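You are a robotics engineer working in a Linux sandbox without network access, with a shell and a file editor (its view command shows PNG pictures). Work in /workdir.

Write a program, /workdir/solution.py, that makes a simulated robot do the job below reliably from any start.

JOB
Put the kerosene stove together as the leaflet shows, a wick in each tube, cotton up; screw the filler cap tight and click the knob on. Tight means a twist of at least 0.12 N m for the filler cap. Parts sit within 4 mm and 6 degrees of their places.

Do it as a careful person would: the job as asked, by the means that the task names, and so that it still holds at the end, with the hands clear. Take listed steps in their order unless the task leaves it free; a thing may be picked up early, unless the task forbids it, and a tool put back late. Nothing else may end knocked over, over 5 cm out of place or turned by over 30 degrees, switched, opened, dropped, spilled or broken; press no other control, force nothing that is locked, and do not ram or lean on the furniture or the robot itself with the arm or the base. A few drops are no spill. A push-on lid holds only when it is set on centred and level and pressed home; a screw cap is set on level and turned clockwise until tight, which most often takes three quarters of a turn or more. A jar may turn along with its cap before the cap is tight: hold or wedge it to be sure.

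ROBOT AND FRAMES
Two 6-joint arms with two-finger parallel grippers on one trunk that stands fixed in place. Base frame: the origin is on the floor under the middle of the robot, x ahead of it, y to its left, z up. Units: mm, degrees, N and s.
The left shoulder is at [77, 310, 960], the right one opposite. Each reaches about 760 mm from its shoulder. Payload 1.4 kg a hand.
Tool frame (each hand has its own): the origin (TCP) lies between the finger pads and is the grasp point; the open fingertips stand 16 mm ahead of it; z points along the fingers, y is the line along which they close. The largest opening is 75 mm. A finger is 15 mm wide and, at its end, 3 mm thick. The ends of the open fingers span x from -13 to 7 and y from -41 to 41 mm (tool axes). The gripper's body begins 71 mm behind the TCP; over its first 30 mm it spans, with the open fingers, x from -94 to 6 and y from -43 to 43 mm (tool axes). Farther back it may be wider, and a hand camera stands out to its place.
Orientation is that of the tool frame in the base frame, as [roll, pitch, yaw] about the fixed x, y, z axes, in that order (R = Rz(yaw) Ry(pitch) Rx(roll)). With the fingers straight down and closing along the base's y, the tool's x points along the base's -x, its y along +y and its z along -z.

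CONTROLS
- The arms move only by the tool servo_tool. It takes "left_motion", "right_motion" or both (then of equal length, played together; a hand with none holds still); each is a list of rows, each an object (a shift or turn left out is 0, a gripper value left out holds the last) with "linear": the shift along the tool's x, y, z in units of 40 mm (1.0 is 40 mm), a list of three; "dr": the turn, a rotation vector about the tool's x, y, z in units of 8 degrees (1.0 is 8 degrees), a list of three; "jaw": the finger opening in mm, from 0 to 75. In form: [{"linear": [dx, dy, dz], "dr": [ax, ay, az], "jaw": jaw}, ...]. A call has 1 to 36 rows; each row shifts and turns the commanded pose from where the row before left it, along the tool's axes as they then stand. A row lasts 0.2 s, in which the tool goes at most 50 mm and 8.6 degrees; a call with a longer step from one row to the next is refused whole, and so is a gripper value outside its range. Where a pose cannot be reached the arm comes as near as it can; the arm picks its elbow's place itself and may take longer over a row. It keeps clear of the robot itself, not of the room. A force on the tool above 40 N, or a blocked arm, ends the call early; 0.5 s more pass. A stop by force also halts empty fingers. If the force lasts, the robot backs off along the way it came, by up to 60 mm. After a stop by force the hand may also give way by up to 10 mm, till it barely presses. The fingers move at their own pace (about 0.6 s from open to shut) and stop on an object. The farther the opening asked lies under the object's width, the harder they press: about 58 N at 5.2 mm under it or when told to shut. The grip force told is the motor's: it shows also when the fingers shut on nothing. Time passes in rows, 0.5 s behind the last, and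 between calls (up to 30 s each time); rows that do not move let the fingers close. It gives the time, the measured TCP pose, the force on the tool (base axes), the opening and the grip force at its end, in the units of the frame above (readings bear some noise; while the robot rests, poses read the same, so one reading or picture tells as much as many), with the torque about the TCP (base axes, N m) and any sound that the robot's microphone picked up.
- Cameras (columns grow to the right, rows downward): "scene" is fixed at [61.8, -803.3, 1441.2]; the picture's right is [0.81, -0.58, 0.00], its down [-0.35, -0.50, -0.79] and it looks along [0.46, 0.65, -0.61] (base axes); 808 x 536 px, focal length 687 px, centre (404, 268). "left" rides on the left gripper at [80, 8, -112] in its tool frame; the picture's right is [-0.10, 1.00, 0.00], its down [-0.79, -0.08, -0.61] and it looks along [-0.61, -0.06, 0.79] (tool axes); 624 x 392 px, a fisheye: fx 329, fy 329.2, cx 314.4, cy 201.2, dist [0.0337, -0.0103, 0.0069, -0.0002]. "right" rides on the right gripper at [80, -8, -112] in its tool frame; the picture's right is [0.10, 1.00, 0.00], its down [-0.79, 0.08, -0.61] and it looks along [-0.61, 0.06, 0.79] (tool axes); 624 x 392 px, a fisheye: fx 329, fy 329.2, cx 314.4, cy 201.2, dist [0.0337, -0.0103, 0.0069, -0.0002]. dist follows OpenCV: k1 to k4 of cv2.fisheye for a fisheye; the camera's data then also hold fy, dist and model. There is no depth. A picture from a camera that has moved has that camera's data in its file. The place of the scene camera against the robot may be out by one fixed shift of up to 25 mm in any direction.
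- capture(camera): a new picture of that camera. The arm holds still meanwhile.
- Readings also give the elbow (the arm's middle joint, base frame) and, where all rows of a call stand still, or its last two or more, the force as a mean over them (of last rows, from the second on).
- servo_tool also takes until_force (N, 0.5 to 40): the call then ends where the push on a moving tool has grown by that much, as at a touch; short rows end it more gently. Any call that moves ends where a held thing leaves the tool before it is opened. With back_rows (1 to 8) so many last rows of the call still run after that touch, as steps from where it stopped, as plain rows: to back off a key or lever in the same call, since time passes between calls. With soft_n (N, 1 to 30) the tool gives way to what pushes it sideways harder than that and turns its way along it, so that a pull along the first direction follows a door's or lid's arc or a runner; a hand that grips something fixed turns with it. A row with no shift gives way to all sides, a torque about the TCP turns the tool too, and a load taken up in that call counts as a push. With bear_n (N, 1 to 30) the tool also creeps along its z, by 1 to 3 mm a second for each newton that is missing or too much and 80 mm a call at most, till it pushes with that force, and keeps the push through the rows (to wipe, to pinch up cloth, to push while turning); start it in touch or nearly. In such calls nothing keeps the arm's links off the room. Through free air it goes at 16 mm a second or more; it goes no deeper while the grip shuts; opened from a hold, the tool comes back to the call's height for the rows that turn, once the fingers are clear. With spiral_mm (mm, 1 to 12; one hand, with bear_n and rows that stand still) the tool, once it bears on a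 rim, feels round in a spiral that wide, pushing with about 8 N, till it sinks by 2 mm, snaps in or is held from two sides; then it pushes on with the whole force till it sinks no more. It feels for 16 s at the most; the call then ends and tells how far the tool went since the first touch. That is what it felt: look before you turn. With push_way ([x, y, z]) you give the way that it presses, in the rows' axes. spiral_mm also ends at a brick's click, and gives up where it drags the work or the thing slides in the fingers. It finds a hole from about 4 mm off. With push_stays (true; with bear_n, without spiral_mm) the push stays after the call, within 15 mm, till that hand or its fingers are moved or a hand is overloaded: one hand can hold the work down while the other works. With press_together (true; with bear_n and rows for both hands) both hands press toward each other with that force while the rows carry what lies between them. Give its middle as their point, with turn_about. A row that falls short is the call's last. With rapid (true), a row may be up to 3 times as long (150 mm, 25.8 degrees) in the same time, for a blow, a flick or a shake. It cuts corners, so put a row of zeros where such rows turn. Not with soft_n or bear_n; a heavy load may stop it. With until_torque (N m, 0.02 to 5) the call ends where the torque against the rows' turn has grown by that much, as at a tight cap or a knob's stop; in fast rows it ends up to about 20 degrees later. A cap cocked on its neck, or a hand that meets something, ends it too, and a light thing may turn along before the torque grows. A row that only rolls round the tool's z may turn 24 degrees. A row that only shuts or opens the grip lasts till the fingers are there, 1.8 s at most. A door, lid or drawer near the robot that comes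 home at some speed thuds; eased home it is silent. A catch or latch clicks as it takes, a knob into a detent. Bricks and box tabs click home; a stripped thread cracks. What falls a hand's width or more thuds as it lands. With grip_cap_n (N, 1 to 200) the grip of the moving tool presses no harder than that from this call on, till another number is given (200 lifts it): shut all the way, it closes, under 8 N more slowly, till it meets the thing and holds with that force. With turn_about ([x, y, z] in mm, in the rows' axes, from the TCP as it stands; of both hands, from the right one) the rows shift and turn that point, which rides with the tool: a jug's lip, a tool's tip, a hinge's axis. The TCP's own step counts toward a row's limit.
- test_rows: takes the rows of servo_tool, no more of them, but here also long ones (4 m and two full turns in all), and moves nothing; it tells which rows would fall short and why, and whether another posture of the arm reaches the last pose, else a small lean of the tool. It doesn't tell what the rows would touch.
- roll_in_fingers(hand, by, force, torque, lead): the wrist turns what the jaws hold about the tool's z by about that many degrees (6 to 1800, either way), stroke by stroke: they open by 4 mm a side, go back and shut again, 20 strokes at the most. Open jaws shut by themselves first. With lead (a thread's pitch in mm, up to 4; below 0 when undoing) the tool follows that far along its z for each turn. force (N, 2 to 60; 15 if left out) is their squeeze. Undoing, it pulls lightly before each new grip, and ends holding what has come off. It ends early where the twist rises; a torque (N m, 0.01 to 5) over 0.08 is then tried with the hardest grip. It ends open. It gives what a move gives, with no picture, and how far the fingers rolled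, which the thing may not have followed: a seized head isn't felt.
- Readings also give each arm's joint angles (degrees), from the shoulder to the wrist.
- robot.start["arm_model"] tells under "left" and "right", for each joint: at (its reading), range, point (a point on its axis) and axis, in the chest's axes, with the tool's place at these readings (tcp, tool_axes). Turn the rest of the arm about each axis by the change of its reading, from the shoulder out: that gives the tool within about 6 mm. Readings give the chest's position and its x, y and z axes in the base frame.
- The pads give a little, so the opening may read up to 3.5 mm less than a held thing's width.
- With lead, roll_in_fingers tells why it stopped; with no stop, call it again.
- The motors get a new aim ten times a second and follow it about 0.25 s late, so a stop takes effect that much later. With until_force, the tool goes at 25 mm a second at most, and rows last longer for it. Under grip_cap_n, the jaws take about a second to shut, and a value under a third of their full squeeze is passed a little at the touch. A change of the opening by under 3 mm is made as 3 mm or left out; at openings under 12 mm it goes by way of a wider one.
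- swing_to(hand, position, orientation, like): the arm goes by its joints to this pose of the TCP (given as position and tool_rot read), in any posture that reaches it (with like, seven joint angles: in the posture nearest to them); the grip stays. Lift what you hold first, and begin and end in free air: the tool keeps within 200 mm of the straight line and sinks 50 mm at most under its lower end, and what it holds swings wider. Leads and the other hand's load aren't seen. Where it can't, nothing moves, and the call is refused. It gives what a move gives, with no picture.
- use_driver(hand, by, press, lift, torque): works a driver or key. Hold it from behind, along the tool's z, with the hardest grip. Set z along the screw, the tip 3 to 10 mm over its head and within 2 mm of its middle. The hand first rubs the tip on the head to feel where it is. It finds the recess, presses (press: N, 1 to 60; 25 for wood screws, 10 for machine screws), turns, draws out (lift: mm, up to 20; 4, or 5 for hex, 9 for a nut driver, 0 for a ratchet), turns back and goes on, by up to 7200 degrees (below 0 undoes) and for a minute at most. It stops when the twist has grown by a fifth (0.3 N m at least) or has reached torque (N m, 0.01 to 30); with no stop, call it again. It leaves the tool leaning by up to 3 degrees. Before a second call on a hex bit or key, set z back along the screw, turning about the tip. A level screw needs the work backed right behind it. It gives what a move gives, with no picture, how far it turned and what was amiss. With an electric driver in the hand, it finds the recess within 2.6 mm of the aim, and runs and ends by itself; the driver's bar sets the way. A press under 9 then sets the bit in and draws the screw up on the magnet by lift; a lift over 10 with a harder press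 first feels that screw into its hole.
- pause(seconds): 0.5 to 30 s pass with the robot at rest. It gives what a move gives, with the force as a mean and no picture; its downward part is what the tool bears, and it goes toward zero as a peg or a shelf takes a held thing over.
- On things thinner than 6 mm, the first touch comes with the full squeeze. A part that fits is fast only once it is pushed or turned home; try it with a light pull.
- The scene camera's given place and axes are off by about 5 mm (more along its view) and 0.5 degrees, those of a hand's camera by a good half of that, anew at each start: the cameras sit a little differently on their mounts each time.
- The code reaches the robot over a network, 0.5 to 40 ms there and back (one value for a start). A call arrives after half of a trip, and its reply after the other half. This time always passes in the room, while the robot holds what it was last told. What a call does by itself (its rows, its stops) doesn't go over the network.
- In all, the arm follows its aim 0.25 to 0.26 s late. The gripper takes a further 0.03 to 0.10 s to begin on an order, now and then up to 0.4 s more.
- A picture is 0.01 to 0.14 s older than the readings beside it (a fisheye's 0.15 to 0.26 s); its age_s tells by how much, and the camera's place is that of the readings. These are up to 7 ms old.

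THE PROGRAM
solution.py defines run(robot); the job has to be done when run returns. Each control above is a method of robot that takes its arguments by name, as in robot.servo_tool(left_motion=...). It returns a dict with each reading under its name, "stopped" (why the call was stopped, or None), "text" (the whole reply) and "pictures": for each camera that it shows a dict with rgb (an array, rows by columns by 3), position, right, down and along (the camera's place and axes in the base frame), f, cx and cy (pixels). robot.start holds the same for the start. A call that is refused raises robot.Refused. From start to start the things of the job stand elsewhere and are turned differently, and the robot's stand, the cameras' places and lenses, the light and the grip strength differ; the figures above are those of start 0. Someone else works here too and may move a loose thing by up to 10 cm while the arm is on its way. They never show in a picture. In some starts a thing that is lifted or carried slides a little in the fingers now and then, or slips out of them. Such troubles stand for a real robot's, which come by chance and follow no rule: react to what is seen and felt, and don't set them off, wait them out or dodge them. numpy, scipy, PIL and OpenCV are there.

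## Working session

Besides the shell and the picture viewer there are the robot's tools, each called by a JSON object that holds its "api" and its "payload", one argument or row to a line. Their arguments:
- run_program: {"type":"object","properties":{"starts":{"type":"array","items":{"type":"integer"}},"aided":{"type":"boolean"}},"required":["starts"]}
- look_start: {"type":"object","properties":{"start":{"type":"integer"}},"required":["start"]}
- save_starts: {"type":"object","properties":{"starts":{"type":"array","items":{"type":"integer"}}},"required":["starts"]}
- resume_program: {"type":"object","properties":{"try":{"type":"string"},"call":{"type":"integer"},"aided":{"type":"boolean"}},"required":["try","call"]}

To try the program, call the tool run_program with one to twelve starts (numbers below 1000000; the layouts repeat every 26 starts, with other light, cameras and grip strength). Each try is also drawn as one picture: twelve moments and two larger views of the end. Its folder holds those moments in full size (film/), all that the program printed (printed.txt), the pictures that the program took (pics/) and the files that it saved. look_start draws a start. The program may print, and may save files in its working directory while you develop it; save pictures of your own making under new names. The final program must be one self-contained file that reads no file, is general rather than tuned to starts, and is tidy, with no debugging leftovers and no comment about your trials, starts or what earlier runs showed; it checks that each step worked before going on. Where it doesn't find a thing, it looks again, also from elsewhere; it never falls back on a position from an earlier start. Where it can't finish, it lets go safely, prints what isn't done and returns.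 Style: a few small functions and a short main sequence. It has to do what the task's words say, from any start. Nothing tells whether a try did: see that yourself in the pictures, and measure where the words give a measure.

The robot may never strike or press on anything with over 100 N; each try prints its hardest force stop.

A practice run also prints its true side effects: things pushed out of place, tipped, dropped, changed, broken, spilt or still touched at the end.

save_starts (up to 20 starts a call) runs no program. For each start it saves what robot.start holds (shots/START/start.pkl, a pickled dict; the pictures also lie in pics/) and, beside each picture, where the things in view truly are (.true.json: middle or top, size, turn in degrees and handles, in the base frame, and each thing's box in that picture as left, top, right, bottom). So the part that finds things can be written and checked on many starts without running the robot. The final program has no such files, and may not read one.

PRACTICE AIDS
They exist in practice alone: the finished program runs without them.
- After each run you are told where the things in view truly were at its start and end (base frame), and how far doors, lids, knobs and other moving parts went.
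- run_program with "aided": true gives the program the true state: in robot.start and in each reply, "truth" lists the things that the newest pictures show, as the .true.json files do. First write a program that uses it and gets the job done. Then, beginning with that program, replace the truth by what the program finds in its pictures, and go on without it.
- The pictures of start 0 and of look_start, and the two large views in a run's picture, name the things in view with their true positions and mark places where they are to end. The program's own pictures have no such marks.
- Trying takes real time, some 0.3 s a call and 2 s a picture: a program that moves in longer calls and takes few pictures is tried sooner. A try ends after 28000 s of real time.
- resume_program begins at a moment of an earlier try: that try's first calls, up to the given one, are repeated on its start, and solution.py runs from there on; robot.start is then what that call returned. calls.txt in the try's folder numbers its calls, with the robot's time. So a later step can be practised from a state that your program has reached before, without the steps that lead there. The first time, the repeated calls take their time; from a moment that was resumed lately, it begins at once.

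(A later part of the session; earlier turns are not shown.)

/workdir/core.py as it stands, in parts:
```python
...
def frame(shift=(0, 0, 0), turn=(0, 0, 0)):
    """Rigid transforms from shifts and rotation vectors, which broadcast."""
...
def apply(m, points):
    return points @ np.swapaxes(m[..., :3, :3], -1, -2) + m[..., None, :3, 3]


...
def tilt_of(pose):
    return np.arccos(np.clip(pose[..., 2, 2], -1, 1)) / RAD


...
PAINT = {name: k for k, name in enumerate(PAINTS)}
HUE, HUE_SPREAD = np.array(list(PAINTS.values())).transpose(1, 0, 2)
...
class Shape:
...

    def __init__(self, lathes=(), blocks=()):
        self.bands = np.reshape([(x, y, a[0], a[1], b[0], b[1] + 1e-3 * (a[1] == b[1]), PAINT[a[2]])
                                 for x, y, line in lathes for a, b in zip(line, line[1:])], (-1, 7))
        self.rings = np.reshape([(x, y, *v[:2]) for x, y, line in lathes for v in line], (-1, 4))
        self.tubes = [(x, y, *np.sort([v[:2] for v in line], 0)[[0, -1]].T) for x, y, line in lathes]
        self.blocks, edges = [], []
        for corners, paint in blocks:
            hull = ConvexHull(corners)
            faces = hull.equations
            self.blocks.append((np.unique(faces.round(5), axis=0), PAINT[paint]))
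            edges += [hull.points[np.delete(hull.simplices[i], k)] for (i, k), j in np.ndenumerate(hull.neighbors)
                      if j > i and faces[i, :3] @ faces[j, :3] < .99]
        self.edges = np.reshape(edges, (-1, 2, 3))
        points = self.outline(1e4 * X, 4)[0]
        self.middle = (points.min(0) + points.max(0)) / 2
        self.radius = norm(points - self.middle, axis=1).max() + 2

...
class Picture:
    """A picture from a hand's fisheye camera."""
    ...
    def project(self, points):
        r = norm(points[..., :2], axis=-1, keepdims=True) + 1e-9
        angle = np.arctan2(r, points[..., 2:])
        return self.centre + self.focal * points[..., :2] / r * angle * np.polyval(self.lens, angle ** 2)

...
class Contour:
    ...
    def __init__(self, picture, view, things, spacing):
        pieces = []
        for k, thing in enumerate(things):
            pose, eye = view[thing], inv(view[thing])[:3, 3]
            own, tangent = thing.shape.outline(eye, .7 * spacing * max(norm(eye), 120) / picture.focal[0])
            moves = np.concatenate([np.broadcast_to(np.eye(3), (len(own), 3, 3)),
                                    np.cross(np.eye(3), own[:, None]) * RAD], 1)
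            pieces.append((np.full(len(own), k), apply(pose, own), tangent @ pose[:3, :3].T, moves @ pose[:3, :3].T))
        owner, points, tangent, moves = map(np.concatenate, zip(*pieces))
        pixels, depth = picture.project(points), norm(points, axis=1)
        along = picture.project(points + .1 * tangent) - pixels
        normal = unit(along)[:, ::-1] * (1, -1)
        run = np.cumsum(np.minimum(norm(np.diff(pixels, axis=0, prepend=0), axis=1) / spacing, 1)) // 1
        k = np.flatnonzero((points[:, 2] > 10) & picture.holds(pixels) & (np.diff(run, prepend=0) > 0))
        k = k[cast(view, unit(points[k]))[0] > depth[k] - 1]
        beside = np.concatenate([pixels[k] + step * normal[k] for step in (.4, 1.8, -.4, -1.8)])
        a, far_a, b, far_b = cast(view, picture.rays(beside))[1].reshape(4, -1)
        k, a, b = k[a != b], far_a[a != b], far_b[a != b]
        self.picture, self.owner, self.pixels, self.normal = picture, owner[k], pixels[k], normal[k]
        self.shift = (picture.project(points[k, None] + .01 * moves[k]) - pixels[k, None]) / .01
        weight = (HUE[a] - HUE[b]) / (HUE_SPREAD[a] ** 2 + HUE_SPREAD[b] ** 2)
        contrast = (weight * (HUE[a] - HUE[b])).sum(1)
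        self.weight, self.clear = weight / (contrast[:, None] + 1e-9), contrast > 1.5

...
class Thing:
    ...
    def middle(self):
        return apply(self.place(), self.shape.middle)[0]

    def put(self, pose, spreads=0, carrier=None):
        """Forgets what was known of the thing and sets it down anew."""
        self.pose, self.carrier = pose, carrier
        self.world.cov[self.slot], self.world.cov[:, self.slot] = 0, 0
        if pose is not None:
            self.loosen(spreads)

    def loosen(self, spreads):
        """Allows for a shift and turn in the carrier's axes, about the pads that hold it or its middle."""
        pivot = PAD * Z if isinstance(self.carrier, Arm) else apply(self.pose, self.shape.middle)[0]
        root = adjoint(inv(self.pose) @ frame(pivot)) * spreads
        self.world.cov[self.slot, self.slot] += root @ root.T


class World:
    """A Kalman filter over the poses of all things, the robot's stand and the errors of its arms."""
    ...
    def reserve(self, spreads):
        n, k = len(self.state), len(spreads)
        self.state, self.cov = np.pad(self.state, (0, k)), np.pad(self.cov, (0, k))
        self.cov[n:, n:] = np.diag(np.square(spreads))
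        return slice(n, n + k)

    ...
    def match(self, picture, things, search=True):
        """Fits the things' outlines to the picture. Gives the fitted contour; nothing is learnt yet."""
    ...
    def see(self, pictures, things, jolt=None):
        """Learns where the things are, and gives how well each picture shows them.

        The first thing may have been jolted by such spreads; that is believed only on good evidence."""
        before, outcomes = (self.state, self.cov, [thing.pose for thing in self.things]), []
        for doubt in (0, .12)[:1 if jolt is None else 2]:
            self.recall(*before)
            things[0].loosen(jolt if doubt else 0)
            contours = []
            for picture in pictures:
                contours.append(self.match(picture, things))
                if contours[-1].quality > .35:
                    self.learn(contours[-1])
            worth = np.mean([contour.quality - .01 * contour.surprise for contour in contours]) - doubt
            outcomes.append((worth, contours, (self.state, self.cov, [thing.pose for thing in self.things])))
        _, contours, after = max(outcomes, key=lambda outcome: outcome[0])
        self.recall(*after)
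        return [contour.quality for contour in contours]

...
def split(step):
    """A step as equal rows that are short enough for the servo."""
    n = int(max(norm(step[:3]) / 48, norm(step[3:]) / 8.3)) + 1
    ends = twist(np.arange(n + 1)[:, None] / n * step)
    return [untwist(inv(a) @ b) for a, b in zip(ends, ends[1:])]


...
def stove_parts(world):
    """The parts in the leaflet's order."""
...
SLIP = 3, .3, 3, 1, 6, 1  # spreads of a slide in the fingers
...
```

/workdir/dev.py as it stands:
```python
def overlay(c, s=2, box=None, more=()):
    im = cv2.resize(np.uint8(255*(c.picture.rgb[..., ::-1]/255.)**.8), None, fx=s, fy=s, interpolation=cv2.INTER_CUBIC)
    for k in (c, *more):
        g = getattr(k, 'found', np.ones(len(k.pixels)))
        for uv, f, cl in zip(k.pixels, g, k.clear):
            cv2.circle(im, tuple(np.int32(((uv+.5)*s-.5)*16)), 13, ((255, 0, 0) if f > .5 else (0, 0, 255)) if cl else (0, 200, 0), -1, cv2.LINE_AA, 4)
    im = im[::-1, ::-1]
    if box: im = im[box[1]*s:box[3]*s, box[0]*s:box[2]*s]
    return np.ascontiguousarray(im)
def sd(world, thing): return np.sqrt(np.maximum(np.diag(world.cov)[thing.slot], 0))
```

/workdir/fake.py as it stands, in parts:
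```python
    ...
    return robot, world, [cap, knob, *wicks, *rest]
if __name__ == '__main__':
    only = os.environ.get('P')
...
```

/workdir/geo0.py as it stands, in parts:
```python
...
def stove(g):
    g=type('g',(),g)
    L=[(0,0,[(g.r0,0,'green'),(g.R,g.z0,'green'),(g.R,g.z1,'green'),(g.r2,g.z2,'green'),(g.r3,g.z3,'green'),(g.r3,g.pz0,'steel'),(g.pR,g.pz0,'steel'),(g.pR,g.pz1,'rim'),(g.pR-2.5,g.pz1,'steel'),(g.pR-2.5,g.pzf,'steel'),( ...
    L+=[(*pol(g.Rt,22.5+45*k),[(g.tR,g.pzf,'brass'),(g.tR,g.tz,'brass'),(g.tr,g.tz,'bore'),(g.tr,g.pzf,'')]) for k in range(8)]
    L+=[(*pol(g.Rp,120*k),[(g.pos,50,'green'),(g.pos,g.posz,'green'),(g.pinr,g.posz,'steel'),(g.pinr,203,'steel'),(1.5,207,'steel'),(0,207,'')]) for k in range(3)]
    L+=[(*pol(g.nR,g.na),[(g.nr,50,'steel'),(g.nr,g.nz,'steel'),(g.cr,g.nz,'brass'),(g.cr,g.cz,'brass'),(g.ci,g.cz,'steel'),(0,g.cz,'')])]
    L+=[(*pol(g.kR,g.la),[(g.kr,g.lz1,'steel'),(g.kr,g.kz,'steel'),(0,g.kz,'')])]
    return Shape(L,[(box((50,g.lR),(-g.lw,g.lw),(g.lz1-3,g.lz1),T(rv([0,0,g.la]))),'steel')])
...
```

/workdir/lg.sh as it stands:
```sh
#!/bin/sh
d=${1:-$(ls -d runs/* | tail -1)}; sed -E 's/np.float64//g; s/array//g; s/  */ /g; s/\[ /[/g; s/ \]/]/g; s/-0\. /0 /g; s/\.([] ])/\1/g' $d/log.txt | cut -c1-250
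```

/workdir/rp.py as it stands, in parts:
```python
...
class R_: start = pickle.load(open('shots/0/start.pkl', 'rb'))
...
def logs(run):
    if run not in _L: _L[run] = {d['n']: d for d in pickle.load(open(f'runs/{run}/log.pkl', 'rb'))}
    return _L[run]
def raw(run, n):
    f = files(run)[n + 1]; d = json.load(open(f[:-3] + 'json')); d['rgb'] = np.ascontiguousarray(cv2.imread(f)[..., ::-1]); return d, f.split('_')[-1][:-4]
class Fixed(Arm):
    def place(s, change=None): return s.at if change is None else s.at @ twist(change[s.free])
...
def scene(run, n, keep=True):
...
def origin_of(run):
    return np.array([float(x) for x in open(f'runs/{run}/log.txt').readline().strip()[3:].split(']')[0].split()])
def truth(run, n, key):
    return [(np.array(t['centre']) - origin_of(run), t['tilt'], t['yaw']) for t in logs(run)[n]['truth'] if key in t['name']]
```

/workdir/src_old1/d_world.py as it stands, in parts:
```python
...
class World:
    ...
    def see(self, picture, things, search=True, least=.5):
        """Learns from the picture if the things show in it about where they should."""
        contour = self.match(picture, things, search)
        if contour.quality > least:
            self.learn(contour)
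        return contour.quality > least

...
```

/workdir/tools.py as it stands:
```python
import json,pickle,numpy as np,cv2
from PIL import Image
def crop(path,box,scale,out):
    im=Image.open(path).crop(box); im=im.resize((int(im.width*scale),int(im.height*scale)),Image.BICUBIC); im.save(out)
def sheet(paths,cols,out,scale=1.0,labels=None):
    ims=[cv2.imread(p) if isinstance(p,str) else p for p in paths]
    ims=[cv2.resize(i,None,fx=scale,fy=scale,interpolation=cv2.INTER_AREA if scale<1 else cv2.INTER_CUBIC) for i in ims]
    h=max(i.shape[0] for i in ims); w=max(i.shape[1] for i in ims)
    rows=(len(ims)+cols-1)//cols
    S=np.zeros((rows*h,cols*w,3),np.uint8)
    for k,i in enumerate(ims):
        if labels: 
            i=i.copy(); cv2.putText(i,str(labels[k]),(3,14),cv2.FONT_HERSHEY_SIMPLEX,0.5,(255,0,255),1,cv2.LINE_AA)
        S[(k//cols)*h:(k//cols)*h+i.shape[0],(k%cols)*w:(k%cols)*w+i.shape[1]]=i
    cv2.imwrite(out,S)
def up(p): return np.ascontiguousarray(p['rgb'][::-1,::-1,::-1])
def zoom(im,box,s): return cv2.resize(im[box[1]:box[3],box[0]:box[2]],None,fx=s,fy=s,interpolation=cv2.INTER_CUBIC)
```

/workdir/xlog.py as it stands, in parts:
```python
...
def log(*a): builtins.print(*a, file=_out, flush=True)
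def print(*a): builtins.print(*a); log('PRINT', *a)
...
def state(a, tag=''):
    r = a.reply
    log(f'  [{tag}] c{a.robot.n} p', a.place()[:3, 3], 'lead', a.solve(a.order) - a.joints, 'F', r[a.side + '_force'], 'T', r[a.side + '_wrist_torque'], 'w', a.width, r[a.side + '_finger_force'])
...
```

```bash
cd /workdir && ./lg.sh runs/032_start112 | awk '/> plan.*wick 1/{f=1} f{print} /> plan.*wick 2/{exit}' | cut -c1-190 | head -50;  ./lg.sh runs/032_start120 | awk '/> plan.*wick 3/{f=1} f{print} /> plan.*wick 4/{exit}' | cut -c1-190 | head -70
```

```text
> plan c260 wick 1
< plan 1.8s right pick(yaw 70 lean 30) place(yaw 20 lean 30) pad [0 0 42] w 9.0+16 final True [37.2 15.1 75.5]
> pick c260 wick 1 right
 p66 c262 r wick 1 0.71* 0.73 d [-0.2 0.1 0 0 0 0] at [-160.2 68.9 25.9] true[0.2 0.1 0.1] t0/0
 p67 c265 r wick 1 0.71* 0.70 d [0 0 0.1 0 0 0] at [-160.1 68.9 26] true[0.1 0.1 0] t0/0
 p68 c267 r wick 1 0.76* 0.76 d [-0.1 0 0.1 0 0 0] at [-160.2 68.8 26.1] true[0.2 0.2 -0.1] t0/0
 p69 c270 r wick 1 0.52 0.60* d [5.6 0 0.1 0.1 -5.7 0] at [-159.2 71 60] true[-0.8 -1 3] t1/6
< pick 21.0s width 9.0 force 24.8
> insert c270 wick 1 right
 p71 c274 lr wick 1 0.44* 0.66* 0.62 0.55 d [-2.2 -0.1 1.6 0 -0.5 0] at [34.5 11.7 147.4] true[1.4 -0.2 1.6] t7/0
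PRINT the wick 1 sits badly in the hand; trying again
> retreat c275
> set_down c279 wick 1 right
 p72 c281 r wick 1 0.58* 0.58 d [-0.2 0 -0.2 0.1 0.4 0] at [-159.7 69.4 66.2] true[0.7 1.6 -0.2] t7/0
 p73 c284 r wick 1 0.58* 0.57 d [-0.1 0 -0.1 0.1 0.1 -0] at [-159.4 68.4 44.8] true[0.4 1.6 0.2] t6/0
> plan c289 wick 1
< plan 2.0s right pick(yaw 70 lean 30) place(yaw 20 lean 30) pad [0 0 42] w 9.0+16 final True [37.5 15.1 75.5]
> pick c289 wick 1 right
 p74 c291 r wick 1 0.75* 0.76 d [-0.7 0.3 0 0 0 0] at [-160.7 68.2 26] true[0.7 0.8 -0] t0/0
 p75 c293 r wick 1 0.78* 0.74 d [0 0 0.1 0 0 0] at [-160.7 68.2 26.1] true[0.7 0.8 -0.1] t0/0
 p76 c295 r wick 1 0.78* 0.73 d [-0.1 0 0.1 0 0 0] at [-160.7 68.1 26.3] true[0.7 0.9 -0.3] t0/0
 p77 c298 r wick 1 0.51 0.62* d [-1.3 -0.1 3.9 0.1 4.6 0] at [-160.9 68 66.5] true[-0.1 1 -2.5] t1/4
< pick 20.3s width 9.2 force 31.2
> insert c298 wick 1 right
 p79 c302 lr wick 1 0.70* 0.63* 0.74 0.63 d [1.4 0 -0.6 0 -0.7 -0] at [38.5 12.1 147.2] true[-0.7 -0.6 -1.2] t5/1
 p81 c309 lr wick 1 0.59* 0.60* 0.63 0.63 d [0 0 -0.2 0 0 0] at [38 12.7 133.2] true[-0.3 -0.1 -1.2] t4/0
 p83 c313 lr wick 1 0.69* 0.58* 0.67 0.62 d [0.1 0 -0.1 0 0 0] at [37.9 15.3 132.1] true[-1 0.3 -1.1] t4/0
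 p85 c316 lr wick 1 0.43* 0.35* 0.49 0.35 d [0.1 0 -0.2 0 -0.1 0] at [38.1 14.7 108.6] true[-0.9 -0.2 -0.6] t4/0
< insert 58.5s eyes 2 (yaw 30 lean 34) at [-0.1 -0.1 7.2 0 0 30] sag [0.3 1.5 0.3 0.1 -0.1 0.2]
> seated c318 wick 1
 p87 c320 lr wick 1 0.75* 0.31* 0.74 0.40 d [0.1 0.4 -0.3 -0.1 0 -0] at [38.1 15.2 101.1] true[-0.1 0.3 -0.1] t0/0
< seated 2.6s True [0.1 0.4 -0.3 -0.1 0 -0]
> plan c321 wick 2
> plan c341 wick 3
< plan 1.2s left pick(yaw -70 lean 25) place(yaw -30 lean 25) pad [0 0 42] w 9.0+16 final True [17.2 36.6 75.5]
> pick c341 wick 3 left
 p101 c344 l wick 3 0.54* 0.55 d [-1.4 0.5 -0.1 0 0 0] at [-160 146.5 25.8] true[0 1.5 0.2] t10/0
 p102 c346 l wick 3 0.46 0.60* d [-4.9 0.6 0 0 0 -0] at [-161.2 151.2 25.8] true[1.2 -3.2 0.2] t10/0
 p103 c350 l wick 3 0.64* 0.65 d [-0.1 0 0.2 0 0 0] at [-161.2 151.3 25.9] true[1.2 -3.3 0.1] t10/0
 p104 c353 l wick 3 0.33 0.55* d [-1.4 -0.3 7.2 -0.6 7 0] at [-160.4 149.2 72.2] true[0.4 -1.2 -7.2] t7/7
< pick 28.2s width 9.1 force 29.5
> insert c353 wick 3 left
 p106 c358 rl wick 3 0.60* 0.58* 0.65 0.52 d [1.6 -0.1 -1.2 -0.1 0.8 -0] at [19.2 37.3 150.3] true[-0.2 0.1 -4.3] t14/1
 p108 c364 rl wick 3 0.52* 0.54* 0.51 0.55 d [0.5 -0.1 -0.5 -0.1 0.4 -0] at [17.2 38.8 132.7] true[-1.1 0.6 -3.7] t14/0
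 p110 c368 rl wick 3 0.53* 0.52* 0.54 0.52 d [0.1 0 0 0 0.4 0] at [16.6 37.8 132.8] true[-0.5 0.5 -3.8] t15/0
 p112 c371 rl wick 3 0.56* 0.48* 0.55 0.52 d [0.4 0 -0.1 0 0 -0] at [16.7 37.3 132.1] true[-0.4 0.1 -4.1] t17/2
 p114 c375 rl wick 3 0.56* 0.48* 0.56 0.51 d [-0.1 0 -0.1 0 0.1 0] at [17.4 37.6 132.3] true[-1.1 -0.3 -4.3] t15/0
 p116 c378 rl wick 3 0.47* 0.49* 0.55 0.53 d [0.2 0 -0.1 0 0 -0] at [16.8 37.1 132] true[-0.3 0.2 -4] t17/2
 p118 c382 rl wick 3 0.53* 0.47* 0.49 0.50 d [0.2 0 -0.3 0 0.1 -0] at [17.4 37.9 132] true[-1.1 -0.4 -4] t15/0
 p120 c385 rl wick 3 0.56* 0.53* 0.59 0.54 d [0.3 0 0.1 0 0 -0] at [17.1 37.6 133.9] true[-0.7 -0.2 -3.9] t15/0
 p122 c388 rl wick 3 0.48* 0.53* 0.53 0.52 d [0.1 0 -0.3 0 0.3 0] at [17.1 36.4 131.5] true[-1.5 -0.1 -3.5] t17/2
 p124 c392 rl wick 3 0.57* 0.51* 0.54 0.50 d [0.3 0 0.3 0 -0.1 -0] at [18 38 133.5] true[-1.5 0.3 -3.5] t15/0
 p126 c397 rl wick 3 0.54* 0.53* 0.53 0.49 d [0.2 0 0 0 0.1 -0] at [16.5 37.5 133.1] true[-2 -0.3 -4.1] t15/0
 p128 c400 rl wick 3 0.62* 0.58* 0.61 0.58 d [-0.3 0 -0.2 0 0.4 0] at [16.4 36.7 131.2] true[-1.7 -0.5 -3.2] t17/1
 p130 c407 rl wick 3 0.59* 0.52* 0.60 0.51 d [0.2 0 0 0 0 -0] at [17.3 37.5 134] true[-1.6 -0.3 -4] t16/0
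 p132 c410 rl wick 3 0.46* 0.50* 0.53 0.52 d [0 0 0 0 0.1 -0] at [17.6 36.9 131.4] true[-1.7 0.3 -3.4] t17/1
PRINT the wick 3 does not go in; trying again
> retreat c411
> set_down c415 wick 3 left
 p133 c418 l wick 3 0.42* 0.44 d [0 0 0 0 0 0] at [-160.8 152.2 66.5] true[-0.2 0.8 -4.5] t16/0
 p134 c420 l wick 3 0.39* 0.40 d [-0.1 0 0 0 0.3 -0] at [-161.4 151.5 44.5] true[-0.6 1.5 -4.5] t16/0
> plan c429 wick 3
< plan 2.0s right pick(yaw 80 lean 30) place(yaw 30 lean 30) pad [0 0 42] w 9.0+16 final True [16.8 37 75.5]
> pick c429 wick 3 right
 p135 c432 r wick 3 0.64* 0.24 d [-0.6 -2.1 0 0 0 0] at [-159.2 150.3 25.9] true[-0.8 -5.3 0.1] t0/0
 p136 c437 r wick 3 0.69* 0.74 d [-0.3 0 0 0 0 -0] at [-159.3 150 25.9] true[-0.7 -5 0.1] t0/0
 p137 c439 r wick 3 0.73* 0.73 d [-0.2 0 0 0 0 -0] at [-159.3 149.8 25.9] true[-0.7 -4.8 0.1] t0/0
 p138 c443 r wick 3 0.62* 0.68 d [-2.8 0.6 -0.8 0.5 2.9 0] at [-161.1 147.7 62.6] true[0.1 -3.7 0.4] t0/3
< pick 31.0s width 8.7 force 29.6
> insert c443 wick 3 right
 p140 c447 lr wick 3 0.41* 0.73* 0.53 0.64 d [-3.2 -0.2 1 -0.1 2.1 -0] at [14.5 33.4 147.8] true[-1.3 -0.8 1.2] t3/2
 p141 c453 left stove 0.75 0.75 [0 -0.2 0.3 0.1 0 0] [1.7 -0.4 0 0 0 -0.6]
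 p142 c454 lr wick 3 0.61* 0.67* 0.66 0.63 d [-0.1 -0.1 0.3 -0.1 -0.2 0] at [17.7 33.8 131.5] true[-1.2 -0.4 0.5] t5/0
 p144 c460 lr wick 3 0.57* 0.69* 0.62 0.64 d [0 0 -0.1 -0.1 -0.1 0] at [16.2 37.1 134.7] true[-0.4 -0.8 0.3] t5/0
 p146 c464 lr wick 3 0.65* 0.66* 0.72 0.67 d [0.2 0 -0.1 0 -0.2 0] at [17.7 35.8 134.4] true[-0.9 -0.5 0.6] t5/0
 p148 c467 lr wick 3 0.49* 0.54* 0.61 0.58 d [-0.4 0 0.1 0 0.1 -0] at [16.9 36 111.5] true[-0.1 0.2 0.5] t5/0
< insert 85.6s eyes 2 (yaw 39 lean 35) at [-0.1 -0.1 10.1 0.1 -0.3 39.9] sag [-0.6 0.9 -1.6 0.2 0 0.1]
> seated c469 wick 3
 p150 c471 lr wick 3 0.70* 0.48* 0.71 0.55 d [-0.1 0.2 0.1 0.1 -0.2 -0] at [16.8 36.4 101.5] true[0.9 -0.1 -0.5] t0/0
< seated 3.3s True [-0.1 0.2 0.1 0.1 -0.2 -0]
> plan c472 wick 4
```

```bash
cd /workdir && cat zo.py; export OMP_NUM_THREADS=1; cat > t44.py <<'E'
from rp import *
def crop(run,n,key,s=5,r=45):
    im=cv2.imread(f'runs/{run}/o{n:03d}.jpg'); pic,w,P=scene(run,n); p=P[key]
    uv=pic.project(apply(inv(pic.camera.place()),p.middle()[None]))[0]; H,W=im.shape[:2]; x,y=int(W-2*uv[0]),int(H-2*uv[1])
    im=cv2.copyMakeBorder(im,200,200,200,200,0); a=im[y+200-2*r-30:y+200+2*r+30,x+200-2*r:x+200+2*r]
    return cv2.resize(a,None,fx=1.7,fy=1.7,interpolation=cv2.INTER_CUBIC)
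run=sys.argv[1]; key=sys.argv[2]; ims=[crop(run,int(n),key) for n in sys.argv[3:]]
while len(ims)%4: ims.append(0*ims[0])
cv2.imwrite('v/a.png',np.vstack([np.hstack(ims[k:k+4]) for k in range(0,len(ims),4)]))
E
python3 t44.py 032_start120 'wick 3' 101 103 104 105 106 109 110 111
```

```text
"""zo.py run name n1 n2 ... : zoomed raw pictures round a part with the model outline (from log.pkl)"""
from core import *
import sys, pickle
from tools import sheet
run, name = sys.argv[1:3]; L = {d['n']: d for d in pickle.load(open(f'runs/{run}/log.pkl', 'rb'))}; out = []
SH = dict(knob=KNOB, filler=CAP, wick=WICK, inner=INNER, outer=OUTER, heat=SHIELD, flame=SPREADER, pan=SUPPORT, stove=STOVE)[name.split()[0]]
for n in map(int, sys.argv[3:]):
    d = dict(L[n]); d['rgb'] = cv2.imread(sorted(__import__('glob').glob(f'runs/{run}/pics/*_*t.png'), key=lambda f: int(f.split('/')[-1].split('_')[0]))[n + 1])[..., ::-1]; p = Picture(d, None); P = inv(d['cam']) @ [v for k, v in d['things'].items() if k.startswith(name)][0]
    c = p.project(apply(P, SH.middle))[0]; r = max(25, 1.35 * SH.radius / norm(apply(P, SH.middle)) * 329); s = 200 / r
    M = np.array([[-s, 0, 200 + s * c[0]], [0, -s, 200 + s * c[1]]]); im = cv2.warpAffine(np.ascontiguousarray(d['rgb'][..., ::-1]), M, (400, 400), flags=cv2.INTER_CUBIC)
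    for uv in p.project(apply(P, SH.outline(inv(P)[:3, 3], SH.radius / 10)[0])): cv2.circle(im, tuple(np.int32((M @ [*uv, 1]) * 16)), 14, (255, 255, 0), -1, cv2.LINE_AA, 4)
    out.append(im)
sheet(out, 4, 'v/a.png', labels=sys.argv[3:])
```

View /workdir/v/a.png

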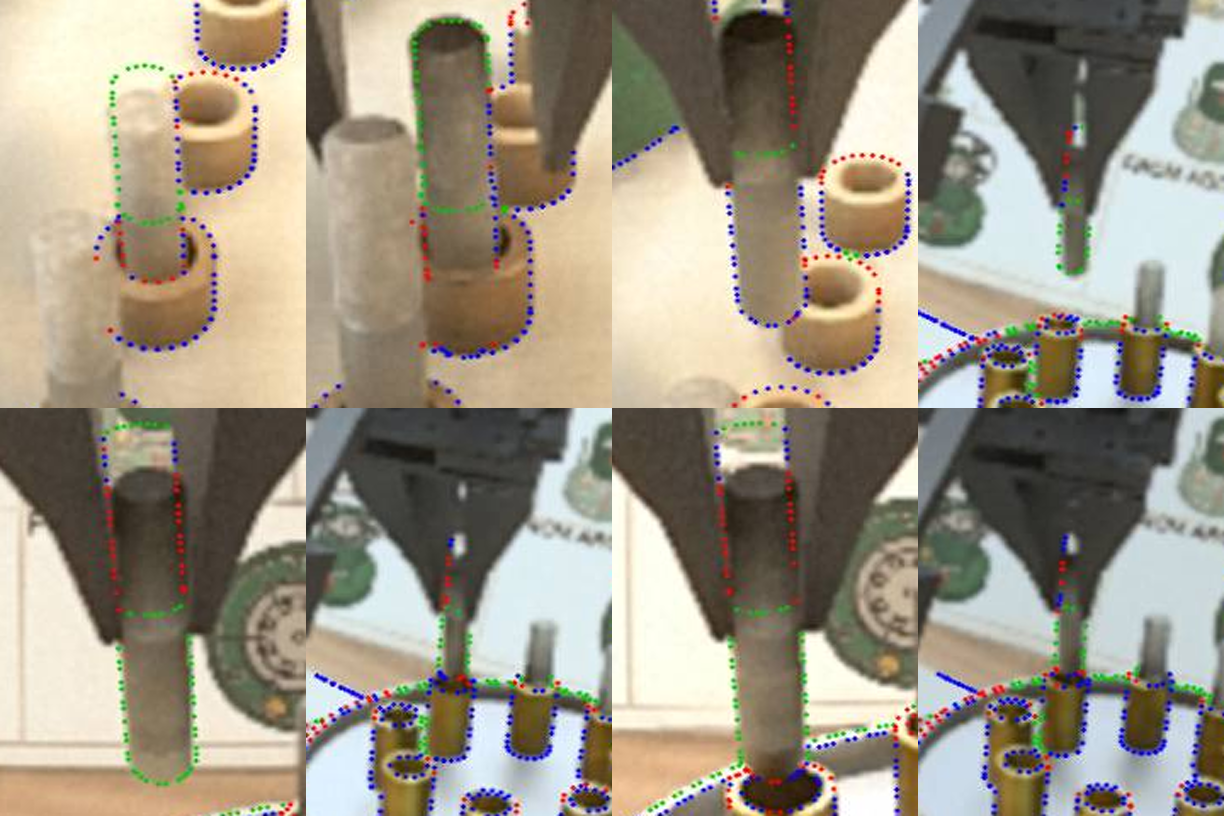

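```bash
cd /workdir && export OMP_NUM_THREADS=1; python3 t44.py 032_start112 'wick 1' 68 69 70 71 77 78 79 80; for d in runs/032*; do ./lg.sh $d | awk '/^> insert.*wick/{f=1} f&&/ (lr|rl) wick/{l=$NF} /^< insert/{if(f) printf "%s ", l; f=0} END{print ""}'; done; for d in runs/030*; do ./lg.sh $d | awk '/^> insert.*wick/{f=1} f&&/ (lr|rl) wick/{l=$NF} /^< insert/{if(f) printf "%s ", l; f=0} END{print ""}'; done
```

```text
t4/0 t3/0 t1/0 t1/0 t1/0 t1/1 t1/0 t0/0 
t0/0 t1/1 t0/0 t1/0 t1/0 t5/0 t1/0 t1/2 
t4/0 t0/0 t0/0 t1/0 t1/1 t1/0 t0/0 t1/0 
t7/2 t4/0 t0/0 t0/0 t1/0 t0/0 t7/0 t1/0 
t0/0 t0/0 t5/0 t0/0 t1/0 t2/1 t0/0 t0/0 
t1/0 t1/0 t0/0 t0/0 t0/1 t0/0 t2/0 t0/0 
t1/0 t1/0 t0/0 t1/0 t0/0 t0/0 t0/0 t0/0 
t0/0 t1/0 t1/0 t1/0 t1/0 t3/0 t0/0 t1/0 
t1/0 t0/0 t2/0 t1/0 t1/0 t1/0 t2/0 t1/0 
t0/0 t1/0 t0/0 t1/0 t1/0 t1/0 t0/0 t1/0 
t1/0 t0/1 t1/0 t1/0 t1/0 t1/0 t0/1 t1/0 
t1/0 t2/0 t2/0 t2/0 t1/0 t1/0 t1/0 t0/0 
t0/0 t1/0 t4/0 t0/0 t2/1 t1/0 t0/0 t1/0 
t1/0 t0/0 t0/0 t0/0 t2/0 t0/0 t0/0 t0/0 
t0/0 t3/1 t1/1 t1/0 t1/0 
t0/0 t0/0 t0/0 t0/0 t2/0 t1/0 t5/1 t1/0 
```

View /workdir/v/a.png

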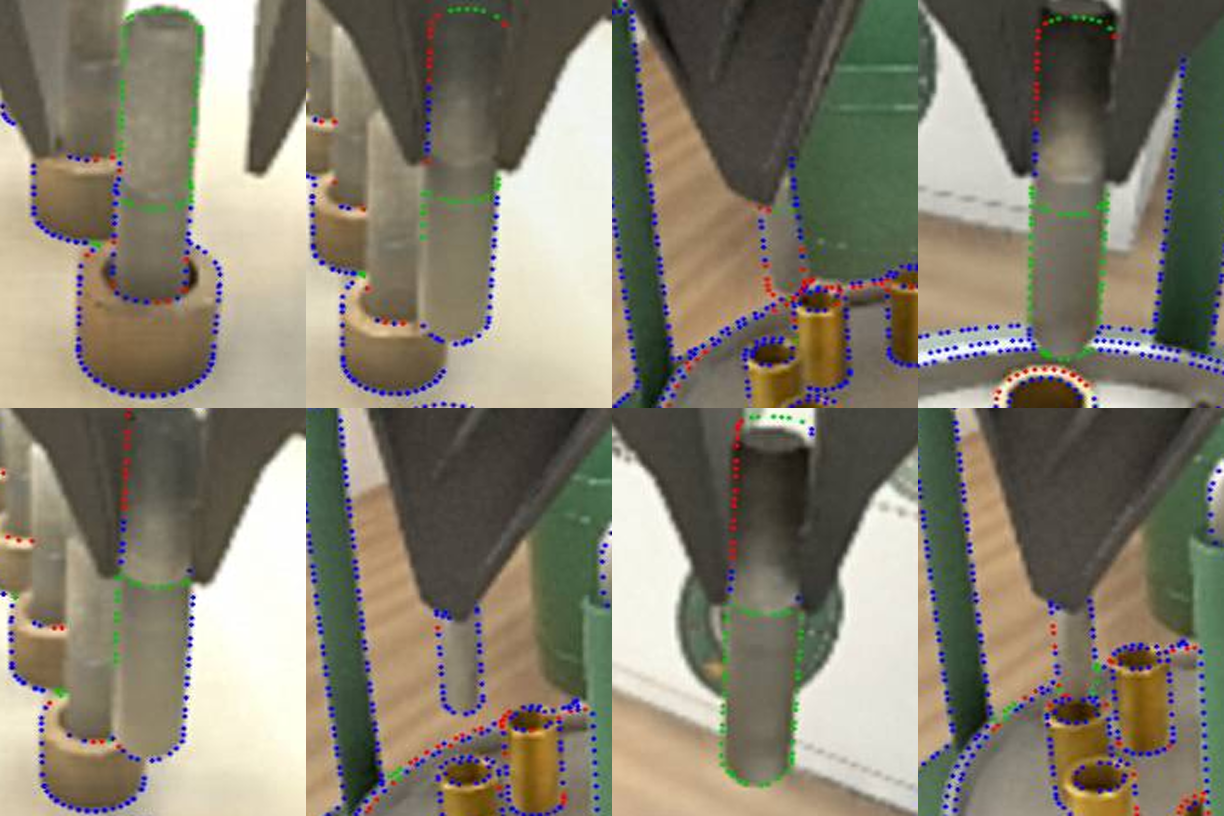

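```bash
cd /workdir && export OMP_NUM_THREADS=1; cat > hand.py <<'E'
"""replay of the in-hand estimates: python3 hand.py key runs..."""
from rp import *
import core, re, os
def episodes(run, key):
    out=[]; cur=None
    for l in open(f'runs/{run}/log.txt'):
        if l.startswith('> pick'): cur=dict(name=re.match(r'> pick c\d+ (.*) (left|right)',l).group(1), side=l.split()[-1], ev=[], k=0); out.append(cur)
        elif l.startswith(('> seated','> plan','> retreat','> tighten','> survey')): cur=None
        elif cur is not None:
            m=re.match(r'\s+p(\d+) c\d+ ([lr]+) '+cur['name'],l)
            if m:
                cur['k']+=1
                if cur['k']>3: cur['ev'].append((int(m.group(1)),len(m.group(2))))
    return [e for e in out if key in e['name'] and e['ev']]
def play(run, e, exam, most=4):
    L=logs(run); w=World(); w.stand.put(frame((-450,0,-752))); A={}
    for s in ('left','right'):
        a=A[s]=Fixed(R_,w,s); a.at=frame((0,0,2000)); a.free=w.reserve(np.zeros(6)); [l.put(None) for l in a.limbs]
    w.arms=list(A.values()); w.stand.pose=None; c,k,ws,*rest=stove_parts(w); P={p.name:p for p in (c,k,*ws,*rest)}; part=P[e['name']]; res=[]
    for i,(n,eyes) in enumerate(e['ev'][:most]):
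        pics=[]
        for m in range(n-eyes+1,n+1):
            d=dict(L[m]); d['rgb']=raw(run,m)[0]['rgb']; a=A[d['h']]; a.at=d['tool']; a.camera.put(inv(d['tool'])@d['cam'],0,a)
            w.state[a.free]=0; w.cov[a.free]=0; w.cov[:,a.free]=0; w.cov[a.free,a.free]=np.diag(np.square((.3,.3,.3,.08,.08,.08)))
            a.width=d['jaw']; a.fingers[0].pose,a.fingers[1].pose=frame(np.outer((.5,-.5),a.width*Y)); pics.append(Picture(d,a.camera))
        w.stove.put(d['things']['stove'])
        for p in P.values():
            if p is not part and p.name in d['things']: p.put(d['things'][p.name])
        if i==0: part.put(inv(d['tool'])@d['things'][part.name],(.7,.3,.7,.7,1.5,.7),A[e['side']]); A[e['side']].load=part
        q=exam(w,pics,part,i,e['ev'][i-1][1] if i else 0)
        key=part.name.split()[-1] if 'wick' not in part.name else 'wick'; key={'sleeve':part.name.split()[0]}.get(key,key)
        m=part.middle(); m=apply(inv(w.stove.place()),m)[0] if norm(m[:2])<135 else m
        T=[(c-m,t) for c,t,_ in truth(run,n,key)]
        if T: err,t=min(T,key=lambda c:norm(c[0])); res.append((eyes,*err,t,tilt_of(part.place()),np.mean(q)))
    return res
def now(w,pics,part,i,before):
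    part.loosen(np.divide(SLIP,8)*(len(pics)-1)); return w.see(pics,[part],SLIP)
def report(key,runs,exam,tag=''):
    R=[]
    for run in runs:
        for e in episodes(run,key):
            r=play(run,e,exam)
            if r: R.append((run,e['ev'][0][0],r))
    for j,name in ((0,'first'),(-1,'last')):
        a=np.array([r[j] for _,_,r in R]); pos=norm(a[:,1:4]-np.median(a[:,1:4],0),axis=1); dt=abs(a[:,4]-a[:,5])
        print(tag,name,len(a),'pos',np.percentile(pos,[50,90,97,100]).round(1),'tilt',np.percentile(dt,[50,90,97,100]).round(1),'q',a[:,6].mean().round(2),[(R[k][0][-3:],R[k][1],round(dt[k])) for k in np.argsort(-dt)[:4]],flush=True)
RUNS=[d[5:] for d in sorted(glob.glob('runs/03[02]_*'))]
if __name__=='__main__': report(sys.argv[1],RUNS,now)
E
cat > t45.py <<'E'
from hand import *
v=sys.argv[1]
if 'o' in v: core.HUE[PAINT['cotton']]=(-.08,.24,4.95)
report('wick',RUNS,now,v)
E
time (python3 t45.py n & python3 t45.py o; wait)
```

```text
n first 128 pos [1.2 3.4 4.8 8.7] tilt [0.6 3.1 6.5 9. ] q 0.54 [('t64', 254, 9), ('120', 138, 8), ('t76', 93, 7), ('120', 104, 7)]
n last 128 pos [ 1.   4.8 15.8 19.7] tilt [0.6 1.9 4.4 6.7] q 0.53 [('112', 69, 7), ('120', 104, 6), ('116', 76, 6), ('116', 158, 5)]
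o first 128 pos [1.2 3.1 3.8 8.2] tilt [0.6 2.2 6.3 9.1] q 0.52 [('t64', 254, 9), ('t61', 107, 8), ('120', 138, 7), ('t64', 67, 7)]
o last 128 pos [ 1.   4.8 15.8 19.7] tilt [0.6 1.7 2.2 6.2] q 0.53 [('116', 76, 6), ('116', 88, 4), ('120', 138, 4), ('t70', 121, 3)]
real	1m36.413s
user	3m6.705s
sys	0m1.579s
```

```bash
cd /workdir && export OMP_NUM_THREADS=1; cat > t45.py <<'E'
from hand import *
import inspect, textwrap
key,v=sys.argv[1:3]
if 'o' in v: core.HUE[PAINT['cotton']]=(-.08,.24,4.95)
def repl(cls,name,*pairs):
    s=textwrap.dedent(inspect.getsource(getattr(cls,name)))
    for a,b in zip(pairs[::2],pairs[1::2]): assert a in s,a; s=s.replace(a,b)
    d={}; exec(s,core.__dict__,d); setattr(cls,name,d[name])
if 'h' in v: repl(Contour,'__init__',"k, a, b = k[a != b], far_a[a != b], far_b[a != b]","ok = (a != b) & (far_a != PAINT['hand']) & (far_b != PAINT['hand']); k, a, b = k[ok], far_a[ok], far_b[ok]")
if 's' in v: repl(World,'see',"for doubt in (0, .12)[:1 if jolt is None else 2]:","for doubt, search in ((0, False), (1e-9, True), (.12, True))[:2 if jolt is None else 3]:","jolt if doubt else 0","jolt if doubt > .1 else 0","self.match(picture, things)","self.match(picture, things, search)")
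def exam(w,pics,part,i,before):
    if 'f' in v and len(pics)==2 and before<2: part.loosen(np.divide(SLIP,2))
    part.loosen(np.divide(SLIP,8)*(len(pics)-1)); return w.see(pics,[part],None if 'j' in v and i==0 else SLIP)
report(key,RUNS,exam,v)
E
time ( (python3 t45.py wick oh; python3 t45.py wick os;  python3 t45.py wick ohs) & (python3 t45.py wick h; python3 t45.py wick ohjf; python3 t45.py wick hsjf); wait)
```

```text
h first 128 pos [1.2 3.3 4.4 8.4] tilt [0.6 2.3 5.9 9.1] q 0.66 [('t64', 254, 9), ('t64', 67, 7), ('116', 76, 6), ('t65', 104, 6)]
h last 128 pos [ 0.9  4.8 15.8 19.7] tilt [0.6 1.5 2.8 4.9] q 0.59 [('120', 138, 5), ('116', 158, 4), ('116', 88, 3), ('111', 173, 3)]
oh first 128 pos [1.1 3.2 4.7 8.4] tilt [0.6 2.  4.4 9.3] q 0.64 [('t64', 254, 9), ('t61', 107, 7), ('116', 76, 6), ('t64', 238, 6)]
oh last 128 pos [ 0.9  4.7 15.8 19.7] tilt [0.6 1.5 3.  5.4] q 0.59 [('t61', 107, 5), ('116', 118, 3), ('116', 76, 3), ('116', 88, 3)]
ohjf first 128 pos [1.1 3.3 4.9 8.7] tilt [0.5 1.7 4.1 9.3] q 0.62 [('t64', 254, 9), ('t64', 67, 7), ('120', 104, 7), ('116', 76, 6)]
ohjf last 128 pos [ 0.9  4.3 15.8 19.9] tilt [0.6 1.9 3.7 5.7] q 0.59 [('t64', 254, 6), ('120', 104, 5), ('116', 76, 4), ('112', 91, 4)]
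os first 128 pos [1.1 3.2 4.  8.7] tilt [0.6 2.  6.3 9.1] q 0.52 [('t64', 254, 9), ('t61', 107, 8), ('120', 138, 7), ('t64', 67, 7)]
os last 128 pos [ 0.9  4.8 15.8 19.7] tilt [0.5 1.6 2.3 6.2] q 0.53 [('116', 76, 6), ('116', 88, 4), ('120', 138, 3), ('t70', 121, 3)]
hsjf first 128 pos [1.1 3.3 4.6 8.8] tilt [0.6 1.8 4.1 9.1] q 0.65 [('t64', 254, 9), ('t64', 67, 7), ('120', 104, 7), ('116', 76, 6)]
hsjf last 128 pos [ 0.9  4.5 15.8 19.9] tilt [0.6 1.8 3.7 5.8] q 0.6 [('t64', 254, 6), ('120', 104, 5), ('116', 76, 4), ('112', 91, 4)]
ohs first 128 pos [1.1 3.2 4.7 8.3] tilt [0.6 2.  4.4 9.3] q 0.64 [('t64', 254, 9), ('t61', 107, 7), ('116', 76, 6), ('t64', 238, 6)]
ohs last 128 pos [ 0.9  4.7 15.8 19.7] tilt [0.6 1.5 3.  5.4] q 0.59 [('t61', 107, 5), ('120', 138, 5), ('116', 118, 3), ('116', 88, 3)]
real	5m25.891s
user	10m8.697s
sys	0m3.634s
```

```bash
cd /workdir && export OMP_NUM_THREADS=1; time ( (for k in cap knob inner spreader outer shield support; do python3 t45.py $k x | sed "s/^/$k /"; done > f1.txt) & (for k in cap knob inner spreader outer shield support; do python3 t45.py $k h | sed "s/^/$k /"; done > f2.txt); wait); cat f1.txt f2.txt | sort -s -k1,1 -k3,3
```

```text
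cap x first 17 pos [1.8 2.8 4.7 6.3] tilt [ 1.9  4.9  9.4 13.3] q 0.75 [('122', 19, 13), ('t76', 19, 5), ('120', 19, 5), ('t64', 19, 5)]
cap h first 17 pos [1.8 2.8 4.7 6.4] tilt [ 1.8  4.9  9.4 13.3] q 0.77 [('122', 19, 13), ('t76', 19, 5), ('120', 19, 5), ('t64', 19, 5)]
cap x last 17 pos [ 0.7  1.9 13.8 24.5] tilt [0.8 2.7 5.4 6.8] q 0.63 [('122', 19, 7), ('t76', 19, 4), ('t66', 32, 2), ('t65', 19, 2)]
cap h last 17 pos [ 0.7  2.  13.9 24.6] tilt [0.9 3.8 5.3 6.6] q 0.65 [('122', 19, 7), ('t76', 19, 4), ('t66', 32, 4), ('t65', 19, 2)]
inner x first 22 pos [ 1.1  2.6  6.  10.4] tilt [0.4 1.  1.4 1.9] q 0.48 [('t61', 219, 2), ('t61', 226, 1), ('128', 194, 1), ('111', 185, 1)]
inner h first 22 pos [ 1.2  2.6  6.  10.3] tilt [0.4 0.6 1.6 1.7] q 0.5 [('t61', 219, 2), ('t61', 226, 1), ('111', 185, 1), ('128', 194, 1)]
inner x last 22 pos [ 1.2  4.5 10.  18.1] tilt [0.2 0.8 3.8 5.4] q 0.71 [('t61', 219, 5), ('t77', 172, 3), ('t61', 226, 1), ('t65', 218, 1)]
inner h last 22 pos [ 1.   5.1 13.4 18. ] tilt [0.2 0.8 3.1 6.4] q 0.74 [('t61', 219, 6), ('t77', 172, 1), ('t65', 218, 1), ('t70', 175, 1)]
knob x first 32 pos [1.4 4.8 5.5 6.4] tilt [1.5 3.9 4.3 4.4] q 0.7 [('t65', 74, 4), ('t66', 67, 4), ('t70', 53, 4), ('107', 57, 4)]
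knob h first 32 pos [1.3 4.8 5.6 6.4] tilt [1.9 3.9 4.2 4.2] q 0.72 [('t66', 67, 4), ('t65', 74, 4), ('t70', 53, 4), ('107', 57, 4)]
knob x last 32 pos [1.3 2.5 3.5 3.7] tilt [0.8 2.7 3.4 3.5] q 0.72 [('t65', 54, 4), ('t66', 67, 3), ('t66', 60, 3), ('t64', 51, 3)]
knob h last 32 pos [1.3 2.4 3.4 3.7] tilt [1.1 2.7 3.3 3.6] q 0.72 [('t65', 54, 4), ('t66', 67, 3), ('t66', 60, 3), ('112', 53, 3)]
outer x first 15 pos [1.4 2.5 3.7 4.4] tilt [0.3 0.8 1.9 2.7] q 0.53 [('t65', 244, 3), ('t55', 318, 1), ('t64', 383, 1), ('107', 209, 1)]
outer h first 15 pos [1.5 2.5 3.3 3.7] tilt [0.4 1.1 2.1 2.7] q 0.54 [('t65', 244, 3), ('t55', 318, 1), ('t64', 383, 1), ('107', 209, 1)]
outer x last 15 pos [ 0.9  5.4 12.8 18.1] tilt [0.2 0.7 0.8 0.9] q 0.81 [('t66', 215, 1), ('t64', 383, 1), ('107', 209, 1), ('122', 223, 0)]
outer h last 15 pos [ 0.8  5.5 12.8 18. ] tilt [0.2 0.7 0.8 0.8] q 0.82 [('t66', 215, 1), ('t64', 383, 1), ('107', 209, 1), ('122', 223, 0)]
shield x first 29 pos [1.  1.7 2.7 4.5] tilt [0.2 0.5 0.6 0.7] q 0.65 [('120', 266, 1), ('t70', 254, 1), ('t70', 219, 0), ('t70', 247, 0)]
shield h first 29 pos [1.  1.6 2.7 4.5] tilt [0.2 0.5 0.6 0.7] q 0.68 [('120', 266, 1), ('t70', 254, 1), ('t70', 219, 0), ('t70', 247, 0)]
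shield x last 29 pos [ 1.1  2.6  8.3 17.4] tilt [0.2 0.6 0.7 0.7] q 0.64 [('128', 240, 1), ('107', 227, 1), ('t64', 402, 1), ('t70', 254, 1)]
shield h last 29 pos [ 1.   2.3  8.4 17.4] tilt [0.2 0.7 0.7 0.7] q 0.66 [('128', 240, 1), ('107', 227, 1), ('t64', 402, 1), ('t65', 260, 1)]
spreader x first 15 pos [1.  1.7 2.  2.2] tilt [0.8 1.3 1.7 2. ] q 0.64 [('112', 196, 2), ('t55', 306, 1), ('t77', 193, 1), ('111', 201, 1)]
spreader h first 15 pos [1.  1.7 2.1 2.3] tilt [0.7 1.3 1.7 1.9] q 0.64 [('112', 196, 2), ('t55', 306, 1), ('t77', 193, 1), ('111', 201, 1)]
spreader x last 15 pos [ 1.   4.8 12.  17.2] tilt [0.6 1.5 1.7 1.8] q 0.67 [('120', 238, 2), ('122', 209, 2), ('111', 201, 1), ('t70', 191, 1)]
spreader h last 15 pos [ 1.   4.8 12.1 17.3] tilt [0.6 1.5 1.7 1.7] q 0.68 [('120', 238, 2), ('122', 209, 2), ('111', 201, 1), ('t64', 369, 1)]
support x first 17 pos [1.  1.6 1.7 1.7] tilt [0.3 0.5 0.6 0.6] q 0.72 [('t64', 426, 1), ('120', 285, 1), ('112', 244, 0), ('t61', 286, 0)]
support h first 17 pos [0.9 1.6 1.7 1.7] tilt [0.2 0.4 0.6 0.6] q 0.72 [('t64', 426, 1), ('120', 285, 1), ('112', 244, 0), ('t61', 286, 0)]
support x last 17 pos [ 0.7  4.6 11.9 18.1] tilt [0.2 0.5 0.7 0.7] q 0.66 [('t64', 432, 1), ('t64', 426, 1), ('t70', 311, 0), ('t66', 247, 0)]
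support h last 17 pos [ 0.8  4.6 11.9 18.1] tilt [0.2 0.5 0.7 0.7] q 0.66 [('t64', 432, 1), ('t64', 426, 1), ('t70', 311, 0), ('t66', 247, 0)]
real	3m2.235s
user	5m48.034s
sys	0m8.561s
```

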